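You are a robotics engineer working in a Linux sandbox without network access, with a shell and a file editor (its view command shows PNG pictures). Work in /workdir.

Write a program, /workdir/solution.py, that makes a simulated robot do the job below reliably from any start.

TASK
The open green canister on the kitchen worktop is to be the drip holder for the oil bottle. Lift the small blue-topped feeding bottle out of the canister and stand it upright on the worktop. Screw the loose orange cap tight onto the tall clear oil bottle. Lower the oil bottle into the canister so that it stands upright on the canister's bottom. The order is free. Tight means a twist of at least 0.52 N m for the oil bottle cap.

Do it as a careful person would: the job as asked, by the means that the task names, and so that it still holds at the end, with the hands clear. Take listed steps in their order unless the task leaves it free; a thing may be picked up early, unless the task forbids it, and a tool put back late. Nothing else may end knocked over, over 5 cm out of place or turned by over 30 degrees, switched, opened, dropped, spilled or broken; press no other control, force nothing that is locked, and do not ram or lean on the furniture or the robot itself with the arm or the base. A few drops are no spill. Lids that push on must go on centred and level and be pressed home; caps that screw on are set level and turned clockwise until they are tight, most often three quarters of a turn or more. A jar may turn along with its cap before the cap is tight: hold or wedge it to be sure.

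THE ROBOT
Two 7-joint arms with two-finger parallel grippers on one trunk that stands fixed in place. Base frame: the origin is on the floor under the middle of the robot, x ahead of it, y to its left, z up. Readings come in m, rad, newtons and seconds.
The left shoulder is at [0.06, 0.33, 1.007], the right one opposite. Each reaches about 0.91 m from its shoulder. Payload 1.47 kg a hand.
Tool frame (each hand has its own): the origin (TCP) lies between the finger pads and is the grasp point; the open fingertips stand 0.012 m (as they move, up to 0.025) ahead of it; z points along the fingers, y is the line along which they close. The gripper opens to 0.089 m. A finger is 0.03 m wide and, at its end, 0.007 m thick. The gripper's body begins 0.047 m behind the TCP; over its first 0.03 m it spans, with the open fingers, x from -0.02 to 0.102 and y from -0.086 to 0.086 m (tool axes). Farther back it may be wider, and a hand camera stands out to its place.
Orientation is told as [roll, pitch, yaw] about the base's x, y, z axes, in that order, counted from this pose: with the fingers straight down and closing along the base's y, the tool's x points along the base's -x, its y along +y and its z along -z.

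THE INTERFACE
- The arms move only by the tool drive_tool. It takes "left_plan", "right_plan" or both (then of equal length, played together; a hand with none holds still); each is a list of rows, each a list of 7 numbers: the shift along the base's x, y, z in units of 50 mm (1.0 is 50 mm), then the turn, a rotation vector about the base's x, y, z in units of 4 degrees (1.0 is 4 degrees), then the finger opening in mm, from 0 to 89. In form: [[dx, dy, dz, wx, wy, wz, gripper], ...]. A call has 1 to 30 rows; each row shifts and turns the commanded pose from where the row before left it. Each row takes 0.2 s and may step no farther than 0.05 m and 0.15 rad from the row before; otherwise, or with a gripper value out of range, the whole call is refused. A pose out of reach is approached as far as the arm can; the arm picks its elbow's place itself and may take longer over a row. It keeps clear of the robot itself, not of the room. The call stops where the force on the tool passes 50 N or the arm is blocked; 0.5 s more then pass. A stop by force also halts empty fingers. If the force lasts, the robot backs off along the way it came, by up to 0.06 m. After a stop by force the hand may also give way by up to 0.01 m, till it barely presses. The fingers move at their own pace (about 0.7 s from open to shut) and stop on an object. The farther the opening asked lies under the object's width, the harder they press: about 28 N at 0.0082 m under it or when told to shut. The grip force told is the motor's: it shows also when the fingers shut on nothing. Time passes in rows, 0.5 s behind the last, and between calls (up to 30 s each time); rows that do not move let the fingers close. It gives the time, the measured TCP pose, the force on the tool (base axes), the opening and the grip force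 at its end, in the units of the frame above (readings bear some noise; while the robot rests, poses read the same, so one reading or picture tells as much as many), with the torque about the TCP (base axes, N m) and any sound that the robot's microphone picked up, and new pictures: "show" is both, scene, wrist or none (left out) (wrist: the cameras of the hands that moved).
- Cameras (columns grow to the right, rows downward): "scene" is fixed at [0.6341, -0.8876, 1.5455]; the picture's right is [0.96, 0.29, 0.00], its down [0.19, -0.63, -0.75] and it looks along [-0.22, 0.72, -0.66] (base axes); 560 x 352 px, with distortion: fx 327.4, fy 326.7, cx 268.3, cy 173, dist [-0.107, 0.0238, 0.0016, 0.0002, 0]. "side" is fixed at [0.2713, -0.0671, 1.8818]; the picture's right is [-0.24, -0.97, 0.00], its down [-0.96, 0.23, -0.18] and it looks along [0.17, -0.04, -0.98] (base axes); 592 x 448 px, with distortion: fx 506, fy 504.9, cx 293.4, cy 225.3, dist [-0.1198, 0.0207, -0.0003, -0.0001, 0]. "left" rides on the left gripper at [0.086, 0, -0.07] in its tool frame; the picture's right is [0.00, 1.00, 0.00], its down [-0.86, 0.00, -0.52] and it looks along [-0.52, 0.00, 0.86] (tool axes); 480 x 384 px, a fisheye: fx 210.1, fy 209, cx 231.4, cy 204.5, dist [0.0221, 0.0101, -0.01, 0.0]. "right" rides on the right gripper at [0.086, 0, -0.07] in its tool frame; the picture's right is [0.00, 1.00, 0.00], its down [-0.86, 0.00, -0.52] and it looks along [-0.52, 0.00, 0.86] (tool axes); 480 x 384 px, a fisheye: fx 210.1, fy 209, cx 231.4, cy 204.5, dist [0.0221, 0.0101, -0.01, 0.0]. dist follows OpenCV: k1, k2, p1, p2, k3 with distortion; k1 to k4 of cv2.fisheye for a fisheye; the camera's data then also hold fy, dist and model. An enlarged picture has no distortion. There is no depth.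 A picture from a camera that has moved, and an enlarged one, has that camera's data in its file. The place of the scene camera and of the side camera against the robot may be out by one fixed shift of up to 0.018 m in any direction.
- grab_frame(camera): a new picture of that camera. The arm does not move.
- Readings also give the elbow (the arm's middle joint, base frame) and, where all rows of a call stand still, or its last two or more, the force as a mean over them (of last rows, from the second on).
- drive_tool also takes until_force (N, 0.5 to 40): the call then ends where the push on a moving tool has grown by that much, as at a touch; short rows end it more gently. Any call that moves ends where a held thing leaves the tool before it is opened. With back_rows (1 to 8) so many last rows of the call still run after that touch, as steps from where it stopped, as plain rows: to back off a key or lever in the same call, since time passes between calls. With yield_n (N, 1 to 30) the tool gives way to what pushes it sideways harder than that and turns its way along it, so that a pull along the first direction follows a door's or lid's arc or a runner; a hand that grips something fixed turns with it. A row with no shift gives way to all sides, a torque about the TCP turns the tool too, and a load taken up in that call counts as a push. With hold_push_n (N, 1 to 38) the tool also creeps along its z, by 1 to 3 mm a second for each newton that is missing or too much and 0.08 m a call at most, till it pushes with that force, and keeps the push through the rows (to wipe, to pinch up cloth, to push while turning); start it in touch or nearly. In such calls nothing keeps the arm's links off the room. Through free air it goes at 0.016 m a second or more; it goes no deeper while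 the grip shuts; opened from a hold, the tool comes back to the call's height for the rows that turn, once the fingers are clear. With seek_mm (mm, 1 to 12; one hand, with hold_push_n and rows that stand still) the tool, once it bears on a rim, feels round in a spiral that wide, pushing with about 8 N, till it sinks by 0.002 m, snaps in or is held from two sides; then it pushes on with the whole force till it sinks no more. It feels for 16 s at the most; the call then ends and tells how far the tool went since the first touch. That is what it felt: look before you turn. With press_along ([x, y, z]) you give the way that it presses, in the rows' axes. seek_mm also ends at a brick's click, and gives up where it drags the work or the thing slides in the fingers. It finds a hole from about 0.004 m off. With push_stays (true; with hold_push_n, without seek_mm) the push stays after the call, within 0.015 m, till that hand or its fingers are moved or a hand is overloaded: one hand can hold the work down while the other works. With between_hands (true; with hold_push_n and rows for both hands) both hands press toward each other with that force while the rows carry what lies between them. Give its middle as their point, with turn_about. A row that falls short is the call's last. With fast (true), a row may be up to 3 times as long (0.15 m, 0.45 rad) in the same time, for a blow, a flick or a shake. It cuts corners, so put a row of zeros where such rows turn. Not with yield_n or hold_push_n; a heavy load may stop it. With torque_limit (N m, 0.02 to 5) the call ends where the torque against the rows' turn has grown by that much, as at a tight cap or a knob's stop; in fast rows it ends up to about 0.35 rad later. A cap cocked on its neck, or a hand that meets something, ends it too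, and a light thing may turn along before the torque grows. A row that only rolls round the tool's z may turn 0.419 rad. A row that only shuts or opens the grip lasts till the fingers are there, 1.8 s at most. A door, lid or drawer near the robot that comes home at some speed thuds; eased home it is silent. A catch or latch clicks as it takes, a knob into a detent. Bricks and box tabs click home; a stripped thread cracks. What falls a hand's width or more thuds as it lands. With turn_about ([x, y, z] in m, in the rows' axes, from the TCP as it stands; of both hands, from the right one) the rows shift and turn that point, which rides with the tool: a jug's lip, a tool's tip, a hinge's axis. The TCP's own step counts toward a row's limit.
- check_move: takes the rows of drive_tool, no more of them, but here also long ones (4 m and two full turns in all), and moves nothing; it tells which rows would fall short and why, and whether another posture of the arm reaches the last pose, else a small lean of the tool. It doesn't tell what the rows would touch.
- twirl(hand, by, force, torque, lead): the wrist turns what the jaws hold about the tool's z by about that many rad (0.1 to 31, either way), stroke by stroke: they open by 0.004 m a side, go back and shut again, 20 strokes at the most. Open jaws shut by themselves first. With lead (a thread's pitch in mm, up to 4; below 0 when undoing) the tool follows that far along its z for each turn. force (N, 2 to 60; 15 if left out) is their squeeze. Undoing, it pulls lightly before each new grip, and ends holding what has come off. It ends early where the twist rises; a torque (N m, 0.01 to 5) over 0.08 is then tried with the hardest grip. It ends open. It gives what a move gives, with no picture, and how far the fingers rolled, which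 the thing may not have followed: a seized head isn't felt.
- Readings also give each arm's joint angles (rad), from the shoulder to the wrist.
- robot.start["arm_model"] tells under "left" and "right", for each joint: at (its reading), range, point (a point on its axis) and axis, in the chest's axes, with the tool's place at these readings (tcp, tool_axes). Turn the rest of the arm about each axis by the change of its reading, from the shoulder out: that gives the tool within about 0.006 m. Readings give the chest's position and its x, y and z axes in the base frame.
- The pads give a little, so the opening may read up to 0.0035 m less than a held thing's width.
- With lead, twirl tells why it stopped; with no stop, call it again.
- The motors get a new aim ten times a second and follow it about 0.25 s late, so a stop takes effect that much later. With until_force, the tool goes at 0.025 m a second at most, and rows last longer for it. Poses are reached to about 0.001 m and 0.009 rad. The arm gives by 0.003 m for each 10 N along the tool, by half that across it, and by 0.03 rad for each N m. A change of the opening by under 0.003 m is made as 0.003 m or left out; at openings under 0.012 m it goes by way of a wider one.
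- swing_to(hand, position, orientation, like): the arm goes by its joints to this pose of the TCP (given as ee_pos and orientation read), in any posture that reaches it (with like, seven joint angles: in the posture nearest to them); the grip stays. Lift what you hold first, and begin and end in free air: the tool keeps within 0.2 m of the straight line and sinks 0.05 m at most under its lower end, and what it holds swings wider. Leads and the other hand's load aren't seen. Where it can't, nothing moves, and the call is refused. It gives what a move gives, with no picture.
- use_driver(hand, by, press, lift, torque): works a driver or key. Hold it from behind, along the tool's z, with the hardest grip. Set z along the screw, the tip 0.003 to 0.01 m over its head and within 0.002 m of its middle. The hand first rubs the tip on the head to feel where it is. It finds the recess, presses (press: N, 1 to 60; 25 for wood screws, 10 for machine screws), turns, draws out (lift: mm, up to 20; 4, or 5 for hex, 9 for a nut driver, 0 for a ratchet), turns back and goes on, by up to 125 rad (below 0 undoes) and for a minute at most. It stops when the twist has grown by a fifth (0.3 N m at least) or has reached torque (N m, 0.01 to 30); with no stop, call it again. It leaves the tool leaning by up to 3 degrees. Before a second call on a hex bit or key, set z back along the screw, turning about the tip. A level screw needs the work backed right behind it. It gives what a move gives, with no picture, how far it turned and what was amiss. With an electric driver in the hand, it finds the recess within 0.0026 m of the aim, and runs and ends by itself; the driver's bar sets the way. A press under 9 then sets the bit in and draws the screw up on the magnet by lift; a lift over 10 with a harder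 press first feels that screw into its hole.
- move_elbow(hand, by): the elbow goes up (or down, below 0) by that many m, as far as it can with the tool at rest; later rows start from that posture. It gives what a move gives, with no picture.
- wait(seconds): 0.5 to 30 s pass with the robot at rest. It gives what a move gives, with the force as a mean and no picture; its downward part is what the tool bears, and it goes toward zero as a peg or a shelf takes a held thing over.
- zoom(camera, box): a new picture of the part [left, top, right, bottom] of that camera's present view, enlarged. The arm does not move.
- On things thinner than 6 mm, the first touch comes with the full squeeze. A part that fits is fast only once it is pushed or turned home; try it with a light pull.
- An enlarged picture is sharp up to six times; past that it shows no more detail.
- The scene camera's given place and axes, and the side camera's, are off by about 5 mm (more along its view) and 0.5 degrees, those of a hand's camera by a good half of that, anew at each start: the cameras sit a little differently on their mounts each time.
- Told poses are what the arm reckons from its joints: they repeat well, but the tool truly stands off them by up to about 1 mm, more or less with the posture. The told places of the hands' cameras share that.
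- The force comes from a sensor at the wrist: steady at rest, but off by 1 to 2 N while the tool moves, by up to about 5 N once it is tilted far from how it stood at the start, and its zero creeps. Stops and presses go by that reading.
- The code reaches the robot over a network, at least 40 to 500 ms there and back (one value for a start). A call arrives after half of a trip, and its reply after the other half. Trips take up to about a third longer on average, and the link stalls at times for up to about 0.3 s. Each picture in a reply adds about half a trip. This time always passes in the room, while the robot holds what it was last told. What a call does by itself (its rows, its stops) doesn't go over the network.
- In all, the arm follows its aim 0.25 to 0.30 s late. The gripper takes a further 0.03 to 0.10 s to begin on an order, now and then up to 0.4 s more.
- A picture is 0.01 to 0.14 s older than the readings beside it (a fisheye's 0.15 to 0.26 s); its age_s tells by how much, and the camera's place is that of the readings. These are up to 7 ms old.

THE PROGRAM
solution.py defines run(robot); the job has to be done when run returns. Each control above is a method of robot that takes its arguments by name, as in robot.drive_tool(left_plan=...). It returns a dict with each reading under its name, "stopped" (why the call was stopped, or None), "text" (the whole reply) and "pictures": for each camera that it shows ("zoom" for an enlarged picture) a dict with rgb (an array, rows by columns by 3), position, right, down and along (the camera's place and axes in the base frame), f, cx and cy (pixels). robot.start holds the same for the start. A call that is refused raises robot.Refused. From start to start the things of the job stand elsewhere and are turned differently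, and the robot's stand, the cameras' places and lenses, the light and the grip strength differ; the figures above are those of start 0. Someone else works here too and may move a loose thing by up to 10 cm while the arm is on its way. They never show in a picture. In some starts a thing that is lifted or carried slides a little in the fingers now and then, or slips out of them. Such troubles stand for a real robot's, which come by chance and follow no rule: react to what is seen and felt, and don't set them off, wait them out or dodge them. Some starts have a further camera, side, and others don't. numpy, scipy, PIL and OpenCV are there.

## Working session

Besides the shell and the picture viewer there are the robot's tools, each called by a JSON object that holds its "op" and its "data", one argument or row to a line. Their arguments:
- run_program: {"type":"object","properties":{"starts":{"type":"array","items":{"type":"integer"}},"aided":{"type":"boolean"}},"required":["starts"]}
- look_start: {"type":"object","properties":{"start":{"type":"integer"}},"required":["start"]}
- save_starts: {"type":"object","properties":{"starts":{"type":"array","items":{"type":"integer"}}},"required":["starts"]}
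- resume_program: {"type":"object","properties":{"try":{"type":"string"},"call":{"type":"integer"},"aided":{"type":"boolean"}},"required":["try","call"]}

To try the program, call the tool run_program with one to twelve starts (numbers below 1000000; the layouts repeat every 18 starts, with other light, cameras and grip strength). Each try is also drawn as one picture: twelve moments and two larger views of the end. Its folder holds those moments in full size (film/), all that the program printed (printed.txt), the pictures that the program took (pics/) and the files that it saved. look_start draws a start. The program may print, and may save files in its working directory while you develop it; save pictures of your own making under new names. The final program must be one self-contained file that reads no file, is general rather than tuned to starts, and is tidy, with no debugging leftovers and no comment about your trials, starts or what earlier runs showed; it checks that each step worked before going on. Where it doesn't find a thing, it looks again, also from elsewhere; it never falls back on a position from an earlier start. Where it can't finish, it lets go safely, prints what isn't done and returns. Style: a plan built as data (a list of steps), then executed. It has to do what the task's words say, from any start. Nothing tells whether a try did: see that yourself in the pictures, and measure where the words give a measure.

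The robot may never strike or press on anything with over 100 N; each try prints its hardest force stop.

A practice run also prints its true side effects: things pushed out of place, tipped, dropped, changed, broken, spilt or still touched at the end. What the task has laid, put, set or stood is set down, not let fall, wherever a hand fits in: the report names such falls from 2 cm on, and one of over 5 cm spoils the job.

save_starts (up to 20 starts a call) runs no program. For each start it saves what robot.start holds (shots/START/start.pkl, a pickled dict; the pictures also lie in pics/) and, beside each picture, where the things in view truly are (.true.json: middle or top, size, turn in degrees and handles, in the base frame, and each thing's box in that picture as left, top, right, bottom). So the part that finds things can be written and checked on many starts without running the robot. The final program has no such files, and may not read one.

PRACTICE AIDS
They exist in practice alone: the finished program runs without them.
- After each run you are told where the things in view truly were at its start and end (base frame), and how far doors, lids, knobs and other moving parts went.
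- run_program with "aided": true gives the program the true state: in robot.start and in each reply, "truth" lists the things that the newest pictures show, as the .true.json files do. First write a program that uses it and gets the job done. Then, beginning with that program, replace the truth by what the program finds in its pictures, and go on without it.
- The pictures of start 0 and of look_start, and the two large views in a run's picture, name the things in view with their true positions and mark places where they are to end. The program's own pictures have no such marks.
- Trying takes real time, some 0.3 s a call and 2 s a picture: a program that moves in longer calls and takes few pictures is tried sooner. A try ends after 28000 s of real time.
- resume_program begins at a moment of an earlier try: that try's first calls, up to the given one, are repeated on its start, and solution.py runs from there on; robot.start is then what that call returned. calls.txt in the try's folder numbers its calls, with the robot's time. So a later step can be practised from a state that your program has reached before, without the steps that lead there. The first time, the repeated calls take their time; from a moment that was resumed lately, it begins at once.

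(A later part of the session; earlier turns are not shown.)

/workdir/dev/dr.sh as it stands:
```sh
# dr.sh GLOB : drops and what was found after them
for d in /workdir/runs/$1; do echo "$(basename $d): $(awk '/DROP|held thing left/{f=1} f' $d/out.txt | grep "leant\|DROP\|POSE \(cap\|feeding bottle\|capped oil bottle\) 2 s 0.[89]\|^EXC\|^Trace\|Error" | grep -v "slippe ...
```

{"op": "run_program", "data": {
  "starts": [1,2,3,4,5,6,7,10]
}}

```text
start 1: the program ran to its end; ended at 350 s after 320 calls; force stops 0; side effects: oil bottle/cap was dropped, not set down; rack bottle was dropped, not set down; picture: runs/033_start1/film.png
truly, at the start (base frame, m): feeding bottle middle [0.69, 0.01, 0.879], turned -90.0 degrees; terrazzo worktop top [0.61, -0.18, 0.8], turned -90.0 degrees; oil bottle middle [0.701, -0.141, 0.899], turned 121.0 degrees; canister middle [0.69, 0.01, 0.871], turned -90.0 degrees
truly, at the end (base frame, m): feeding bottle middle [0.682, -0.309, 0.875], turned -80.0 degrees; terrazzo worktop top [0.61, -0.18, 0.8], turned -90.0 degrees; oil bottle middle [0.69, 0.017, 0.903], turned 154.0 degrees; canister middle [0.688, 0.013, 0.871], turned -91.0 degrees; oil bottle cap middle [0.69, 0.017, 0.996], turned -54.0 degrees
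Setback in 'set the cap on the neck': the cap has slipped out of the fingers.
While letting go: the left hand does not get to its aim.
While letting go: the left hand does not get to its aim.
Setback in 'find the things': the cap has slipped out of the fingers.
Setback in 'stand it on the worktop': the feeding bottle has slipped out of the fingers.
Done.

start 2: the program ran to its end; ended at 323 s after 284 calls; force stops 0; side effects: none; picture: runs/033_start2/film.png
truly, at the start (base frame, m): feeding bottle middle [0.59, 0.01, 0.879], turned -90.0 degrees; terrazzo worktop top [0.51, -0.18, 0.8], turned -90.0 degrees; oil bottle middle [0.395, -0.385, 0.899], turned 81.0 degrees; canister middle [0.59, 0.01, 0.871], turned -90.0 degrees; melamine plate middle [0.788, 0.465, 1.283], turned -90.0 degrees; melamine plate middle [0.788, 0.429, 1.295], turned -89.0 degrees; melamine plate middle [0.788, 0.395, 1.314], turned -89.0 degrees; drinking glass middle [0.74, 0.27, 1.291], turned -90.0 degrees; carrier bag middle [0.75, 0.737, 1.063], turned -90.0 degrees
truly, at the end (base frame, m): feeding bottle middle [0.578, -0.26, 0.875], turned -82.0 degrees; terrazzo worktop top [0.51, -0.18, 0.8], turned -90.0 degrees; oil bottle middle [0.592, 0.008, 0.903], turned 90.0 degrees; canister middle [0.59, 0.01, 0.871], turned -90.0 degrees; oil bottle cap middle [0.592, 0.008, 0.996], turned -23.0 degrees; drinking glass middle [0.74, 0.27, 1.291], turned -90.0 degrees; steel fork middle [0.725, 0.05, 0.889], turned -161.0 degrees; rice paddle middle [0.76, 0.04, 0.899], turned 0.0 degrees; soup bowl middle [0.78, 0.12, 1.272], turned -90.0 degrees
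truly, parts that move: rice cooker lever slides from 0 (shut) to 18 (open) mm: -0 at the start, -0 to -0 on the way, -0 at the end; rice cooker lid turns from 0 (shut) to 88 (open) degrees: -0 at the start, -0 to -0 on the way, -0 at the end; back burner knob turns from 0 (shut) to 160 (open) degrees: 0 at the start, 0 to 0 on the way, 0 at the end
Setback in 'set the cap on the neck': the cap has slipped out of the fingers.
Setback in 'stand it on the worktop': the feeding bottle has slipped out of the fingers.
Done.

start 3: the program ran to its end; ended at 532 s after 420 calls; force stops 0; side effects: none; picture: runs/033_start3/film.png
truly, at the start (base frame, m): feeding bottle middle [0.64, -0.04, 0.879], turned -90.0 degrees; terrazzo worktop top [0.56, -0.23, 0.8], turned -90.0 degrees; oil bottle middle [0.606, -0.272, 0.899], turned 152.0 degrees; canister middle [0.64, -0.04, 0.871], turned -90.0 degrees
truly, at the end (base frame, m): feeding bottle middle [0.629, -0.353, 0.875], turned 20.0 degrees; terrazzo worktop top [0.56, -0.23, 0.8], turned -90.0 degrees; oil bottle middle [0.643, -0.04, 0.903], turned 170.0 degrees; canister middle [0.641, -0.039, 0.871], turned -90.0 degrees; oil bottle cap middle [0.643, -0.04, 0.996], turned 36.0 degrees
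truly, parts that move: rice cooker lever slides from 0 (shut) to 18 (open) mm: -0 at the start, -0 to -0 on the way, -0 at the end; rice cooker lid turns from 0 (shut) to 88 (open) degrees: -0 at the start, -0 to -0 on the way, -0 at the end
Setback in 'set the cap on the neck': the cap has slipped out of the fingers.
Setback in 'stand it on the worktop': the feeding bottle has slipped out of the fingers.
Done.

start 4: the program ran to its end; ended at 506 s after 352 calls; force stops 0; side effects: none; picture: runs/033_start4/film.png
truly, at the start (base frame, m): feeding bottle middle [0.69, -0.04, 0.879], turned -90.0 degrees; terrazzo worktop top [0.61, -0.23, 0.8], turned -90.0 degrees; oil bottle middle [0.612, -0.339, 0.899], turned -167.0 degrees; canister middle [0.69, -0.04, 0.871], turned -90.0 degrees
truly, at the end (base frame, m): feeding bottle middle [0.582, -0.375, 0.875], turned -171.0 degrees; terrazzo worktop top [0.61, -0.23, 0.8], turned -90.0 degrees; oil bottle middle [0.695, -0.038, 0.903], turned -140.0 degrees; canister middle [0.69, -0.04, 0.871], turned -90.0 degrees; oil bottle cap middle [0.695, -0.038, 0.996], turned -12.0 degrees
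truly, parts that move: rice cooker lever slides from 0 (shut) to 18 (open) mm: -0 at the start, -0 to -0 on the way, -0 at the end
Setback in 'set the cap on the neck': the cap has slipped out of the fingers.
Setback in 'stand it on the worktop': the feeding bottle has slipped out of the fingers.
Done.

start 5: the program ran to its end; ended at 267 s after 313 calls; force stops 0; side effects: none; picture: runs/033_start5/film.png
truly, at the start (base frame, m): feeding bottle middle [0.64, -0.04, 0.879], turned -90.0 degrees; terrazzo worktop top [0.56, -0.23, 0.8], turned -90.0 degrees; oil bottle middle [0.454, -0.419, 0.899], turned -141.0 degrees; canister middle [0.64, -0.04, 0.871], turned -90.0 degrees; oil bottle cap middle [0.47, -0.05, 0.81], turned -90.0 degrees
truly, at the end (base frame, m): feeding bottle middle [0.64, -0.04, 0.879], turned -90.0 degrees; terrazzo worktop top [0.56, -0.23, 0.8], turned -90.0 degrees; oil bottle middle [0.444, -0.194, 0.899], turned -139.0 degrees; canister middle [0.64, -0.04, 0.871], turned -90.0 degrees
truly, parts that move: rice cooker lever slides from 0 (shut) to 18 (open) mm: -0 at the start, -0 to -0 on the way, -0 at the end
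Setback in 'set the cap on the neck': the cap has slipped out of the fingers.
Setback in 'find the things': the cap is not to be seen on the worktop.
Setback in 'find the things': the cap is not to be seen on the worktop.
Setback in 'find the things': the cap is not to be seen on the worktop.
Setback in 'find the things': the cap is not to be seen on the worktop.
Not done: find the things; take hold of the oil bottle; stand it ready for capping; find its neck; pick up the cap; set the cap on the neck; screw the cap down; tighten the cap; let go of the oil bottle; find the things again; take hold of the feeding bottle; stand it on the worktop; take hold of the capped bottle; lower it into the canister; check the result.

start 6: the program ran to its end; ended at 526 s after 401 calls; force stops 0; side effects: none; picture: runs/033_start6/film.png
truly, at the start (base frame, m): feeding bottle middle [0.59, -0.04, 0.879], turned -90.0 degrees; terrazzo worktop top [0.51, -0.23, 0.8], turned -90.0 degrees; oil bottle middle [0.366, -0.193, 0.899], turned -139.0 degrees; canister middle [0.59, -0.04, 0.871], turned -90.0 degrees
truly, at the end (base frame, m): feeding bottle middle [0.573, -0.365, 0.875], turned -97.0 degrees; terrazzo worktop top [0.51, -0.23, 0.8], turned -90.0 degrees; oil bottle middle [0.594, -0.04, 0.903], turned -146.0 degrees; canister middle [0.591, -0.041, 0.871], turned -90.0 degrees; oil bottle cap middle [0.594, -0.04, 0.996], turned 24.0 degrees; soup bowl middle [0.78, 0.07, 1.272], turned -90.0 degrees; steel fork middle [0.725, 0.0, 0.889], turned -159.0 degrees; rice paddle middle [0.76, -0.01, 0.899], turned 0.0 degrees; drinking glass middle [0.74, 0.22, 1.291], turned -90.0 degrees
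Setback in 'set the cap on the neck': the cap has slipped out of the fingers.
Setback in 'stand it on the worktop': the feeding bottle has slipped out of the fingers.
Done.

start 7: the program ran to its end; ended at 654 s after 462 calls; force stops 0; side effects: none; picture: runs/033_start7/film.png
truly, at the start (base frame, m): feeding bottle middle [0.64, -0.04, 0.879], turned -90.0 degrees; terrazzo worktop top [0.56, -0.23, 0.8], turned -90.0 degrees; oil bottle middle [0.474, -0.448, 0.899], turned -104.0 degrees; canister middle [0.64, -0.04, 0.871], turned -90.0 degrees
truly, at the end (base frame, m): feeding bottle middle [0.631, -0.358, 0.875], turned 121.0 degrees; terrazzo worktop top [0.56, -0.23, 0.8], turned -90.0 degrees; oil bottle middle [0.641, -0.035, 0.903], turned -103.0 degrees; canister middle [0.64, -0.04, 0.871], turned -90.0 degrees; oil bottle cap middle [0.641, -0.035, 0.996], turned 105.0 degrees
truly, parts that move: rice cooker lever slides from 0 (shut) to 18 (open) mm: -0 at the start, -0 to -0 on the way, -0 at the end; rice cooker lid turns from 0 (shut) to 88 (open) degrees: -0 at the start, -0 to -0 on the way, -0 at the end; back burner knob turns from 0 (shut) to 160 (open) degrees: 0 at the start, 0 to 0 on the way, 0 at the end
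Setback in 'set the cap on the neck': the cap has slipped out of the fingers.
Setback in 'stand it on the worktop': the feeding bottle has slipped out of the fingers.
Done.

start 10: the program ran to its end; ended at 424 s after 281 calls; force stops 0; side effects: none; picture: runs/033_start10/film.png
truly, at the start (base frame, m): feeding bottle middle [0.64, 0.01, 0.879], turned -90.0 degrees; terrazzo worktop top [0.56, -0.18, 0.8], turned -90.0 degrees; oil bottle middle [0.627, -0.161, 0.899], turned -12.0 degrees; canister middle [0.64, 0.01, 0.871], turned -90.0 degrees; oil bottle cap middle [0.47, 0.0, 0.81], turned -90.0 degrees
truly, at the end (base frame, m): feeding bottle middle [0.627, -0.316, 0.875], turned -114.0 degrees; terrazzo worktop top [0.56, -0.18, 0.8], turned -90.0 degrees; oil bottle middle [0.636, 0.012, 0.903], turned 15.0 degrees; canister middle [0.638, 0.011, 0.871], turned -90.0 degrees; oil bottle cap middle [0.636, 0.012, 0.996], turned 5.0 degrees
Setback in 'set the cap on the neck': the cap has slipped out of the fingers.
Setback in 'stand it on the worktop': the feeding bottle has slipped out of the fingers.
Done.
```

```bash
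cd /workdir; cp dev/main.py dev/main_v3d.py; W=420 sh dev/dr.sh '033_*'; echo; awk '/DROP/{f=1} f' runs/033_start1/out.txt | grep -v "res \[\|  fit\|None rel" | head -24 | sed -E 's/F \[.*w /w /' | cut -c1-210
```

```text
033_start1:  DROP cap [500,-144,1049]| cap 0.87 [510,-71,822] s-33 y76| cap 0.94 [509,-69,809] s90 y6| cap 0.85 [512,-48,822] s-33 y78| cap 0.94 [510,-45,809] s90 y1| DROP feed [689,-71,1101]|
033_start10:  DROP cap [468,0,1008]| cap 0.92 [483,13,809] s90 y6| cap 0.96 [479,11,809] s90 y4| DROP feed [638,11,1101]|
033_start2:  DROP cap [475,-125,1049]| cap 0.96 [507,-91,809] s90 y-1| DROP feed [571,-308,979]|
033_start3:  DROP cap [468,-51,1050]| cap 0.89 [614,-431,822] s-33 y-65| cap 0.97 [612,-434,822] s-33 y0| cap 0.88 [625,-391,809] s90 y10| cap 0.97 [623,-392,809] s90 y8| cap 0.92 [466,39,822] s-33 y77| cap 0.96 [462,44,809] s90 y5| DROP feed [622,-326,1001]| feed 0.89 [630,-166,824] s0 y116| feed 0.90 [629,-168,824] s0 y114| feed 0.88 [654,-307,824] s0 y73| feed 0.86 [651,-309,824] s0 y71|
033_start4:  DROP cap [519,-51,989]| cap 0.90 [557,-25,809] s90 y6| cap 0.96 [555,-28,809] s90 y-3| DROP feed [686,-215,1068]| feed 0.91 [576,-67,824] s0 y140| feed 0.88 [576,-390,824] s0 y70| feed 0.89 [574,-391,824] s0 y69|
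033_start5:  DROP cap [458,-111,1049]|('the cap is not to be seen on the worktop')|('the cap is not to be seen on the worktop')|('the cap is not to be seen on the worktop')|('the cap is not to be seen on the worktop')|
033_start6:  DROP cap [419,-51,1009]| cap 0.85 [494,-159,823] s-33 y123| cap 0.95 [495,-159,821] s0 y129| cap 0.85 [585,-238,823] s-33 y-2| cap 0.93 [587,-240,821] s0 y113| cap 0.88 [585,-231,823] s-33 y-8| cap 0.97 [587,-230,810] s90 y4| cap 0.91 [414,82,810] s90 y5| cap 0.95 [413,82,810] s90 y6| DROP feed [586,-102,1101]|
033_start7:  DROP cap [469,-49,1050]| cap 0.85 [569,-132,822] s-33 y54| cap 0.92 [566,-132,820] s0 y50| cap 0.82 [604,-230,822] s-33 y49| cap 0.93 [603,-233,820] s0 y52| cap 0.86 [603,-221,822] s-33 y25| cap 0.97 [607,-221,809] s90 y6| cap 0.92 [463,36,809] s90 y9| cap 0.96 [461,35,809] s90 y5| DROP feed [622,-309,1013]| feed 0.83 [686,-160,825] s0 y103| feed 0.89 [685,-163,825] s0 y101| feed 0.89 [625,-372,825] s0 y70| feed 0.8

  DROP cap [500.3, -144.7, 1049.5]
  t68.4 l n1  [500.3, -144.7, 1049.4] att [103.0, 0.0] w 0.0 j7 2.61 el [22.1, 15.3, 118.4]  
EXC Setback('the cap has slipped out of the fingers')
  t69.6 l n1  [500.3, -144.6, 1049.4] att [103.0, 0.1] w 60.0 j7 2.61 el [22.1, 15.3, 118.4]  
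  t70.6 l n2  [499.9, -143.9, 1069.1] att [103.0, -0.1] w 60.0 j7 2.61 el [24.0, 13.7, 114.5]  
  t71.3 l n3  [499.3, -143.3, 1071.4] att [103.0, -0.1] w 60.0 j7 2.61 el [23.8, 13.8, 114.9]  
    ELBOW [237.0, -440.1, 1219.0] -> [240.0, -423.9, 1224.0] tcp moved [0.0, -0.1, -0.1] None t 72.3
  t73.3 r n4 {'until_force': 3} [499.9, -140.4, 875.2] att [85.0, 90.0] w l 
  t74.3 r n1  [499.9, -140.4, 875.1] att [85.0, 90.0] w 68.0 j7 -2.73 el [24.0, -42.4, 122.5]  
  t75.5 r n3  [494.0, -210.6, 874.9] att [84.9, 90.0] w 68.0 j7 -2.71 el [22.9, -44.4, 122.4]  
  t76.5 r n2  [493.6, -210.2, 915.0] att [85.1, 90.0] w 68.0 j7 -2.64 el [20.7, -42.9, 124.6]  
  t78.5 r n7  [489.2, -260.7, 1109.9] att [84.9, 90.0] w 68.0 j7 -2.24 el [11.7, -36.4, 129.7]  
  t82.5 r n17  [400.2, -339.9, 1171.1] att [-0.0, 30.0] w 68.0 j7 -0.77 el [0.6, -8.9, 117.3]  
STEP find the things
  t87.8 l n24  [340.6, 279.9, 1169.7] att [-50.1, 30.0] w 60.0 j7 -0.24 el [-5.7, 55.4, 116.4]  
  t90.6 r n2  [400.0, -340.0, 1169.9] att [-0.0, 30.0] w 68.0 j7 -0.78 el [0.6, -8.9, 117.3]  
  t92.9 r n2  [400.0, -339.8, 1169.9] att [0.1, 30.0] w 68.0 j7 -0.54 el [-7.1, -16.0, 121.3]  
  t94.7 r n6  [449.6, -160.2, 1169.6] att [-0.1, 29.9] w 68.0 j7 -0.16 el [-6.0, -14.1, 120.3]  
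    FIND r canister [691.5, 8.1, 799.8] rel [25.2, -169.3, 440.8]
    FIND r feeding bottle [691.3, 10.1, 803.8] rel [27.0, -171.4, 437.2]
    FIND r open oil bottle [501.4, -144.4, 799.8] rel [-139.5, -16.6, 346.3]
    FIND r cap [510.2, -70.3, 799.8] rel [-131.9, -90.6, 350.6]
    POSE cap 2 s 0.44 mid [417.6, -341.1, 820.8] slope 0 yaw -61
    POSE cap 2 s 0.87 mid [510.9, -71.8, 822.8] slope -33 yaw 76
```

```bash
cd /workdir && ls dev runs | head -100 && cat dev/mk.sh && wc -l dev/main.py
```

```text
dev:
base.py
calib.py
cam.py
data.py
dr.sh
drop.py
e1.py
e2.py
e3.py
e4.py
e5.py
e6.py
e7.py
held.py
kin.py
lg.sh
main.py
main_v1.py
main_v2.py
main_v3a.py
main_v3b.py
main_v3c.py
main_v3d.py
mk.sh
mkd.sh
mkr.sh
mont.py
off.py
qs.py
reach.py
slides.py
stats.py
t1.py
t10.png
t10.py
t11.py
t12.py
t13.py
t14.py
t15.py
t16.py
t2.py
t3.py
t4.py
t5.py
t6.py
t7.py
t8.py
t9.py
trace.py
v.sh
vis.py
x1.py
x2.py
x3.py

runs:
002_start0
003_start0
004_start0
005_start0
006_start0
007_start0
008_start1
008_start2
008_start3
008_start4
008_start5
008_start6
008_start7
008_start8
009_start1
009_start10
009_start11
009_start12
009_start13
009_start14
009_start15
009_start16
009_start5
009_start7
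009_start8
009_start9
010_start0
010_start11
011_start0
012_start0
012_start11
012_start14
012_start8
013_start14
013_start19
013_start20
013_start21
013_start22
013_start23
013_start24
013_start25
cd /workdir/dev
if [ "$1" = clean ]; then cp main.py ../solution.py; else cat main.py trace.py $2 > ../solution.py; fi
python3 -c "import ast;ast.parse(open('/workdir/solution.py').read())"
1050 dev/main.py
```

```bash
cd /workdir && sed -n 1,420p dev/main.py
```

```text
"""Cap the oil bottle, take the feeding bottle out of the canister and stand the oil bottle in its place.

The right hand holds the oil bottle on the worktop while the left hand screws the cap on; the right hand
then moves both bottles. Things are found by their coloured outlines in the pictures of the hands' cameras.
Lengths are in m and angles in rad; only finger openings are in mm. The place of a thing is the middle of its foot.
"""
from collections import namedtuple
from itertools import product

import cv2
import numpy as np
from scipy.optimize import minimize
from scipy.spatial.transform import Rotation

deg = np.radians
UP = np.array([0.0, 0.0, 1.0])
FINGERS_DOWN = np.diag([-1.0, 1.0, -1.0])

# ------------------------------------------------------------------------------------------------ the things

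# colour: weights on R, G and B; circles: radius and height of the two edges of the part that has this colour.
Thing = namedtuple("Thing", "name colour circles hollow radius height")
ORANGE, BLUE, GREEN = (1.0, -1.0, 0.0), (-1.0, 0.3, 0.7), (-1.0, 1.5, -0.5)
BOTTLE = Thing("open oil bottle", ORANGE, ((0.0202, 0.1753), (0.0201, 0.1773)), True, 0.031, 0.198)
CAP = Thing("cap", ORANGE, ((0.0212, 0.0), (0.0210, 0.0194)), False, 0.021, 0.049)
CAPPED = Thing("capped oil bottle", ORANGE, ((0.0209, 0.1766), (0.0208, 0.2012)), False, 0.031, 0.231)
FEEDER = Thing("feeding bottle", BLUE, ((0.021, 0.128), (0.021, 0.150)), False, 0.025, 0.150)
CANISTER = Thing("canister", GREEN, ((0.0508, 0.003), (0.0553, 0.146)), False, 0.055, 0.142)
CANISTER_FLOOR = 0.004
CAP_SEAT = 0.184
TWIST = 0.72

# pieces: strength of colour, and radius and height of the two ends, of each convex piece that shows the colour;
# lies: slope of the axis and height of the foot for each way in which the thing may come to rest after a fall;
# grip, tilt: how far from its foot and with what tilt of the fingers it is taken to be stood up again.
Shape = namedtuple("Shape", "pieces lies grip tilt")
SHAPES = {
    CAP: Shape(((1.0, *CAP.circles), (1.0, (0.0055, 0.019), (0.002, 0.049))),
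               ((deg(90), 0.0), (0.0, 0.021), (deg(-33), 0.0284)), 0.016, deg(-20)),
    CAPPED: Shape(((1.0, *CAPPED.circles), (1.0, (0.0055, 0.201), (0.002, 0.231))), ((0.0, 0.031),), 0.11, 0.0),
    FEEDER: Shape(((0.45, (0.025, 0.0), (0.025, 0.128)), (1.0, *FEEDER.circles)), ((0.0, 0.025),), 0.085, 0.0),
}
Pose = namedtuple("Pose", "score foot axis")
SILHOUETTE_TINTS = (-0.12, 0.4)
ALIKE = 0.77

# ------------------------------------------------------------------------------------------------- the robot

SHOULDERS = {"left": np.array([0.06, 0.33, 1.007]), "right": np.array([0.06, -0.33, 1.007])}
POSTURES = {"left": [0.1, -0.7, 0.0, 2.1, 0.25, 1.4, -0.7], "right": [-0.8, -0.95, 0.4, 2.3, 0.6, 1.3, -0.55]}
LOOKOUTS = [  # x, y and bearing of the right hand as it looks down on the worktop
    (0.40, -0.34, 0.0), (0.45, -0.16, 0.0), (0.44, 0.05, deg(10)), (0.34, -0.08, deg(20)), (0.54, -0.28, 0.0), (0.38, -0.46, 0.0),
]
RESTS = {"left": (0.34, 0.28, deg(-50)), "right": LOOKOUTS[0]}
LOOKOUT_HEIGHT, LOOKOUT_TILT = 1.17, deg(30)
WORK_AREA = np.array([[0.26, -0.62], [0.86, 0.16]])
ARM_LENGTH, HAND_LENGTH = 0.72, 0.276
HOVER = 0.25
WRIST_RANGE = 2.6
CAPPING_BEARING, FEEDER_BEARING, CARRY_BEARING = deg(85), deg(60), deg(78)
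FINGERTIPS, LOW_GRIP = 0.0215, 0.029
HAND = np.array([  # spheres that cover a hand: x, y, z in its tool frame, and radius
    [0, 0.04, 0, 0.018], [0, -0.04, 0, 0.018], [0, 0.05, -0.04, 0.025], [0, -0.05, -0.04, 0.025],
    [0, 0.05, -0.075, 0.035], [0, -0.05, -0.075, 0.035], [0.078, 0, -0.078, 0.035],
    [0, 0, -0.12, 0.05], [0, 0, -0.18, 0.055], [0, 0, -0.24, 0.06],
])

# height of the TCP over the thing's foot, tilt of the fingers, opening to come and go with, reading when shut
Grasp = namedtuple("Grasp", "height tilt opening width")
GRASPS = {
    BOTTLE: Grasp(0.075, deg(90), 89, 0.057),
    CAP: Grasp(0.027, 0.0, 60, 0.041),
    FEEDER: Grasp(0.130, deg(28), 59, 0.049),
    CAPPED: Grasp(0.148, deg(65), 68, 0.057),
}


class Setback(Exception):
    """A step has not worked out."""


def require(condition, complaint):
    if not condition:
        raise Setback(complaint)


# -------------------------------------------------------------------------------------------------- geometry

def unit(vectors):
    return vectors / np.maximum(np.linalg.norm(vectors, axis=-1, keepdims=True), 1e-9)


def at(point, z):
    return np.array([point[0], point[1], z])


def apart(a, b):
    """Distance over the ground."""
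    return np.linalg.norm(a[..., :2] - b[..., :2], axis=-1)


def heading(bearing):
    return np.array([np.cos(bearing), np.sin(bearing), 0.0])


def unwrapped(angle, about):
    return about + (angle - about + np.pi) % (2 * np.pi) - np.pi


def tool(bearing, tilt):
    """Axes of a hand whose camera side faces `bearing` and whose fingers are raised that way by `tilt`."""
    x = np.cos(tilt) * heading(bearing) + np.sin(tilt) * UP
    z = np.sin(tilt) * heading(bearing) - np.cos(tilt) * UP
    return np.stack([x, np.cross(z, x), z], 1)


def grid(low, high, pace):
    ticks = (np.arange(a, b + pace / 2, pace) for a, b in zip(low, high))
    return np.stack(np.meshgrid(*ticks, indexing="ij"), -1)


def gap(spheres, radii, places):
    """Least distance of a group of spheres from the things standing at `places`."""
    gaps = [np.hypot(np.maximum(apart(spheres, foot) - thing.radius, 0),
                     np.maximum(spheres[..., 2] - foot[..., 2] - thing.height, 0)) - radii
            for thing, foot in places.items()]
    return np.min(gaps, axis=(0, -1))


def hand_gap(position, bearing, tilt, places):
    return gap(position[..., None, :] + HAND[:, :3] @ tool(bearing, tilt).T, HAND[:, 3], places)


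def lack(value, wanted):
    return np.maximum(wanted - value, 0)


# ---------------------------------------------------------------------------------------------------- seeing

class View:
    """A picture of a hand's camera, plain or enlarged."""

    def __init__(self, picture, correction):
        self.picture = picture
        self.eye = np.array(picture["position"], float) + correction
        self.axes = np.array([picture[key] for key in ("right", "down", "along")], float)
        self.rgb = np.asarray(picture["rgb"], np.float32)

    def project(self, points):
        lens = self.picture
        x, y, z = np.moveaxis((points - self.eye) @ self.axes.T, -1, 0)
        if lens.get("model") == "fisheye":
            radius = np.hypot(x, y) + 1e-12
            angle = np.minimum(np.arctan2(radius, z), 1.45)
            scale = angle * np.polyval([*lens["dist"][::-1], 1.0], angle**2) / radius
        else:
            scale = 1 / np.maximum(z, 1e-3)
        return np.stack([lens["cx"] + lens["f"] * x * scale, lens["cy"] + lens.get("fy", lens["f"]) * y * scale], -1)

    def tint(self, colour, limits=(0, None)):
        """How much of the colour each pixel has, whatever its brightness."""
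        return np.clip(self.rgb @ np.float32(colour) / (self.rgb.sum(-1) + 20), *limits)

    def sample(self, image, points):
        pixels = self.project(points).astype(np.float32)
        values = cv2.remap(image, pixels.reshape(len(pixels), -1, 2), None, cv2.INTER_LINEAR, borderValue=np.nan)
        return values.reshape(pixels.shape[:-1])


def outline(thing, feet, eye, count, arc=np.pi):
    """Points on the outline that the coloured part of an upright thing shows to `eye`, and their outward normals.

    They reach from its far side round by `arc` either way.
    """
    x, y, _ = feet.reshape(-1, 3).mean(0) - eye
    spokes = np.array([heading(np.arctan2(y, x) + arc * (2 * i + 1 - count) / count) for i in range(count)])

    def normals_at(points):
        normals = unit(np.cross(np.cross(UP, spokes), eye - points))
        return normals * np.sign((normals * spokes).sum(-1, keepdims=True))

    low, high = (feet[..., None, :] + height * UP + radius * spokes for radius, height in thing.circles)
    points = np.where(((low - high) * normals_at(high)).sum(-1, keepdims=True) > 0, low, high)
    return points, normals_at(points)


def likeness(view, image, thing, feet):
    """For each place, the share of the outline that has the thing's colour inside and not outside."""
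    points, normals = outline(thing, feet, view.eye, 20)
    depths = np.array([[-0.008], [-0.0015 if thing.hollow else -0.004], [0.005]])
    deep, rim, outside = np.moveaxis(view.sample(image, points[:, :, None] + depths * normals[:, :, None]), -1, 0)
    contrast = 2 * (rim - np.maximum(deep, outside)) if thing.hollow else np.minimum(rim, deep) - outside
    return np.nan_to_num(np.clip(contrast / 0.25, -0.2, 1)).mean(-1)


def guesses(view, thing, low, high):
    """The likeliest places of the thing within a box, best first."""
    feet = grid(low, high, 0.0025 if thing.hollow else 0.004).reshape(-1, 3)
    image = view.tint(thing.colour)
    scores = np.concatenate([likeness(view, image, thing, feet[i:i + 2000]) for i in range(0, len(feet), 2000)])
    for _ in range(3):
        if scores.max() < 0.3:
            return
        near = np.linalg.norm(feet - feet[np.argmax(scores)], axis=-1) < 0.025
        yield np.average(feet, 0, near * lack(0.85 * scores.max(), scores))
        scores[near] = 0


def edge_offsets(view, image, points, normals, span, pixel):
    """How far along each normal the colour ends, and whether it ends clearly."""
    pace = max(pixel / 2, span / 40)
    width = int(np.ceil(max(1.5 * pixel, 0.0008) / pace))
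    half = int(np.ceil(span / pace)) + width
    offsets = np.arange(-half, half + 1) * pace
    profiles = view.sample(image, points[:, None] + offsets[:, None] * normals[:, None])
    kernel = np.r_[np.ones(width), 0, -np.ones(width)] / width
    drops = np.nan_to_num(np.lib.stride_tricks.sliding_window_view(profiles, len(kernel), 1) @ kernel)
    offsets = offsets[width:-width]
    best = np.argmax(drops * (1 - 0.4 * (offsets / offsets[-1]) ** 2), 1)
    strength = drops[np.arange(len(best)), best]
    nearby = np.abs(offsets - offsets[best, None]) <= width * pace
    peaks = np.maximum(drops - 0.7 * strength[:, None], 0) * nearby + 1e-12
    return peaks @ offsets / peaks.sum(1), strength > 0.08


def fit(view, thing, foot, arc):
    """Shift the thing's outline onto the colour edges; gives its place and the share of the outline that fits."""
    image = view.tint(thing.colour)
    for span in (0.008, 0.005, 0.003, 0.002, 0.002):
        points, normals = outline(thing, foot, view.eye, 90, arc)
        pixel = np.linalg.norm(points.mean(0) - view.eye) / view.picture["f"]
        offsets, clear = edge_offsets(view, image, points, normals, span, pixel)
        slack, shift = max(pixel, 0.0004), np.zeros(3)
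        for scale in (span / 2, span / 4, span / 8, 0, 0):
            weights = clear / (1 + ((offsets - normals @ shift) / max(scale, slack)) ** 2) ** 2
            shift = np.linalg.solve(normals.T * weights @ normals + 20 * span * np.eye(3), normals.T @ (weights * offsets))
        foot = foot + shift
    return foot, np.mean(clear & (np.abs(offsets - normals @ shift) < 2 * slack))


def patches(views, thing, points):
    """The middles of the patches on a level grid that have the thing's colour in at least two views."""
    tints = np.sort([np.nan_to_num(view.sample(view.tint(thing.colour), points)) for view in views], 0)[-2]
    _, _, stats, middles = cv2.connectedComponentsWithStats(np.uint8(tints > 0.17))
    return [points[int(row), int(column)] for (column, row), area in zip(middles, stats[:, -1]) if 60 < area < 1500]


def resemblance(view, image, thing, foot, axis):
    """Correlation of the colours with the silhouette that the thing has in this pose."""
    angles = np.linspace(0, 2 * np.pi, 20, endpoint=False)
    ring = np.c_[np.cos(angles), np.sin(angles)] @ np.linalg.svd([axis])[2][1:]
    scale = 1000 * np.linalg.norm(foot - view.eye) / view.picture["f"]
    pieces = [(strength, scale * view.project(np.concatenate([foot + height * axis + radius * ring for radius, height in ends])))
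              for strength, *ends in SHAPES[thing].pieces]
    pixels = np.concatenate([piece for _, piece in pieces])
    corner, size = pixels.min(0) - 12, np.int32(np.ptp(pixels, axis=0) + 25)
    model = np.zeros(size[::-1], np.float32)
    for strength, piece in pieces:
        cv2.fillConvexPoly(model, cv2.convexHull(np.int32(np.round(piece - corner))), strength)
    seen = cv2.warpAffine(image, np.c_[scale * np.eye(2), -corner], tuple(size.tolist()))
    near = cv2.dilate(model, np.ones((21, 21))) > 0
    return np.corrcoef(model[near], seen[near])[0, 1] if seen[near].std() > 0.02 else 0.0


def best_pose(views, thing, middle, level):
    """The pose after a fall that suits the two clearest views best, with the coloured part near `middle`."""
    images = [view.tint(thing.colour, SILHOUETTE_TINTS) for view in views]

    def pose(place, slope, lift):
        axis = np.cos(slope) * heading(50 * place[2]) + np.sin(slope) * UP
        foot = at(place - np.mean(thing.circles, 0)[1] * axis, level + lift)
        scores = sorted(resemblance(view, image, thing, foot, axis) for view, image in zip(views, images))
        return Pose(np.mean(scores[-2:]), foot, axis)

    poses = []
    for lie, sector in product(SHAPES[thing].lies, deg(np.arange(0, 360, 15)).reshape(4, -1)):
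        start = max((at(middle, yaw / 50) for yaw in sector), key=lambda place: pose(place, *lie).score)
        options = dict(initial_simplex=start + 0.006 * np.eye(4, 3), xatol=0.0003, fatol=1)
        best = minimize(lambda place: -pose(place, *lie).score, start, method="Nelder-Mead", options=options)
        poses.append(pose(best.x, *lie))
    return max(poses, key=lambda pose: pose.score)


def agreement(views, points):
    """How well two views agree on the speckles at each point of a level grid; it is high only on the bare worktop."""
    def blur(image, sigma):
        return cv2.GaussianBlur(image, (0, 0), sigma)

    shades = [np.nan_to_num(view.sample(np.log(view.rgb.sum(-1) + 30), points)) for view in views]
    scores = []
    for a, b in zip(*(np.gradient(blur(shade, 1)) for shade in shades)):
        energy = np.sqrt(blur(a * a, 6) * blur(b * b, 6))
        scores.append(blur(a * b, 6) / (energy + 0.3 * np.median(energy) + 1e-9))
    return np.min(scores, 0)


def level_grid(area, z):
    return grid(at(area[0], z), at(area[1], z), 0.002)[:, :, 0]


def worktop_level(views):
    middle = WORK_AREA.mean(0) + [[-0.14, -0.2], [0.1, 0.2]]
    heights = np.arange(0.70, 0.90, 0.002)
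    scores = [agreement(views, level_grid(middle, z)).mean() for z in heights]
    require(max(scores) > 0.25, "the worktop is not to be made out")
    return heights[np.argmax(scores)]


# ---------------------------------------------------------------------------------------------------- an arm

class Arm:
    def __init__(self, robot, name):
        self.robot, self.name = robot, name
        self.reply = robot.start
        self.aim = self.position
        self.opening = 89
        self.load = None
        self.berth = None  # the position and attitude in which the load can be let go
        self.camera_shift = np.zeros(3)

    def read(self, key):
        return np.array(self.reply[f"{self.name}_{key}"], float)

    @property
    def position(self):
        return self.read("ee_pos")

    @property
    def axes(self):
        return Rotation.from_euler("xyz", self.read("orientation")).as_matrix() @ FINGERS_DOWN

    @property
    def wrist(self):
        return self.read("joint angles")[6]

    @property
    def attitude(self):
        """Bearing and tilt; the bearing is counted so that turning to another one keeps the wrist in its range."""
        _, y, z = self.axes.T
        bearing = unwrapped(np.arctan2(y[0], -y[1]), self.outward(self.position))
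        return bearing, np.arctan2(z @ heading(bearing), -z[2])

    def outward(self, point):
        x, y, _ = point - SHOULDERS[self.name]
        return np.arctan2(y, x)

    def reach(self, z):
        """How far from its shoulder the hand gets at this height with its fingers down."""
        return np.sqrt(ARM_LENGTH**2 - (z + HAND_LENGTH - SHOULDERS[self.name][2]) ** 2)

    def overreach(self, position, attitude):
        wrist = position - HAND_LENGTH * tool(*attitude)[:, 2]
        return lack(ARM_LENGTH, np.linalg.norm(wrist - SHOULDERS[self.name], axis=-1))

    def within_reach(self, point):
        return point - lack(self.reach(point[2]), apart(point, SHOULDERS[self.name])) * heading(self.outward(point))

    def row(self, shift=(0, 0, 0), turn=(0, 0, 0)):
        return [*map(float, np.divide(shift, 0.05)), *map(float, np.divide(turn, deg(4))), float(self.opening)]

    def drive(self, rows, **options):
        """Run the rows; tells whether they were stopped."""
        for first in range(0, len(rows), 30):
            part = rows[first:first + 30]
            self.reply = self.robot.drive_tool(**{f"{self.name}_plan": part}, **options)
            lag = self.aim + 0.05 * np.sum(part, 0)[:3] - self.position
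            self.aim = self.position + (0 if options or np.linalg.norm(lag) > 0.003 else lag / 2)
            if self.load and (self.read("grip_width") < 0.025 or "left the tool" in str(self.reply["stopped"])):
                lost, self.load = self.load, None
                raise Setback(f"the {lost.name} has slipped out of the fingers")
            if self.reply["stopped"]:
                return True
        return False

    def rows_to(self, target, attitude, pace):
        shift, start = target - self.aim, self.attitude
        end = start if attitude is None else attitude
        turn = np.linalg.norm(np.subtract(end, start))
        count = int(np.ceil(max(np.linalg.norm(shift) / pace, turn / (0.07 if self.load else 0.12), 1)))
        frames = [self.axes] + [tool(*between) for between in np.linspace(start, end, count + 1)[1:]]
        return [self.row(shift / count, Rotation.from_matrix(new @ old.T).as_rotvec())
                for old, new in zip(frames, frames[1:])]

    def move(self, target, attitude=None, pace=None):
        """Go straight through free air and come to rest."""
        stopped = self.drive(self.rows_to(target, attitude, pace or (0.022 if self.load else 0.04)) + [self.row()])
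        require(not stopped, f"the {self.name} hand was stopped on its way")
        require(np.linalg.norm(self.position - target) < 0.008, f"the {self.name} hand does not get to its aim")

    def feel(self, target, attitude=None, force=4, pace=0.003):
        """Go slowly as far as the target or a touch; tells whether there was a touch."""
        return self.drive(self.rows_to(target, attitude, pace), until_force=force)

    def roll(self, angle, pace=0.35, **options):
        """Turn a hand that points down about its own axis, anticlockwise from above."""
        count = int(np.ceil(abs(angle) / pace + 1e-9))
        return self.drive([self.row(turn=angle / count * UP)] * count + [self.row()], **options)

    def open(self, opening):
        self.load, self.opening = None, opening
        self.drive([self.row()])

    def shut_on(self, thing, slack=0.006):
        self.open(0)
        require(abs(self.read("grip_width") - GRASPS[thing].width) < slack, f"the {thing.name} is not in the fingers")
        self.load, self.berth = thing, (self.position, self.attitude)

    def unfold(self):
        x, y, bearing = RESTS[self.name]
        orientation = Rotation.from_matrix(tool(bearing, LOOKOUT_TILT) @ FINGERS_DOWN).as_euler("xyz")
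        self.reply = self.robot.swing_to(hand=self.name, position=[x, y, LOOKOUT_HEIGHT],
                                         orientation=orientation.tolist(), like=POSTURES[self.name])
        self.aim = self.position
        require(np.linalg.norm(self.position - [x, y, LOOKOUT_HEIGHT]) < 0.01, f"the {self.name} arm is held up")

    def look_out(self, x, y, bearing, z=LOOKOUT_HEIGHT):
        self.move(np.array([x, y, z]), (bearing, LOOKOUT_TILT))

    def rest(self):
        """Go to the resting place and back into the usual posture, from which the elbow drifts as the hand moves."""
```

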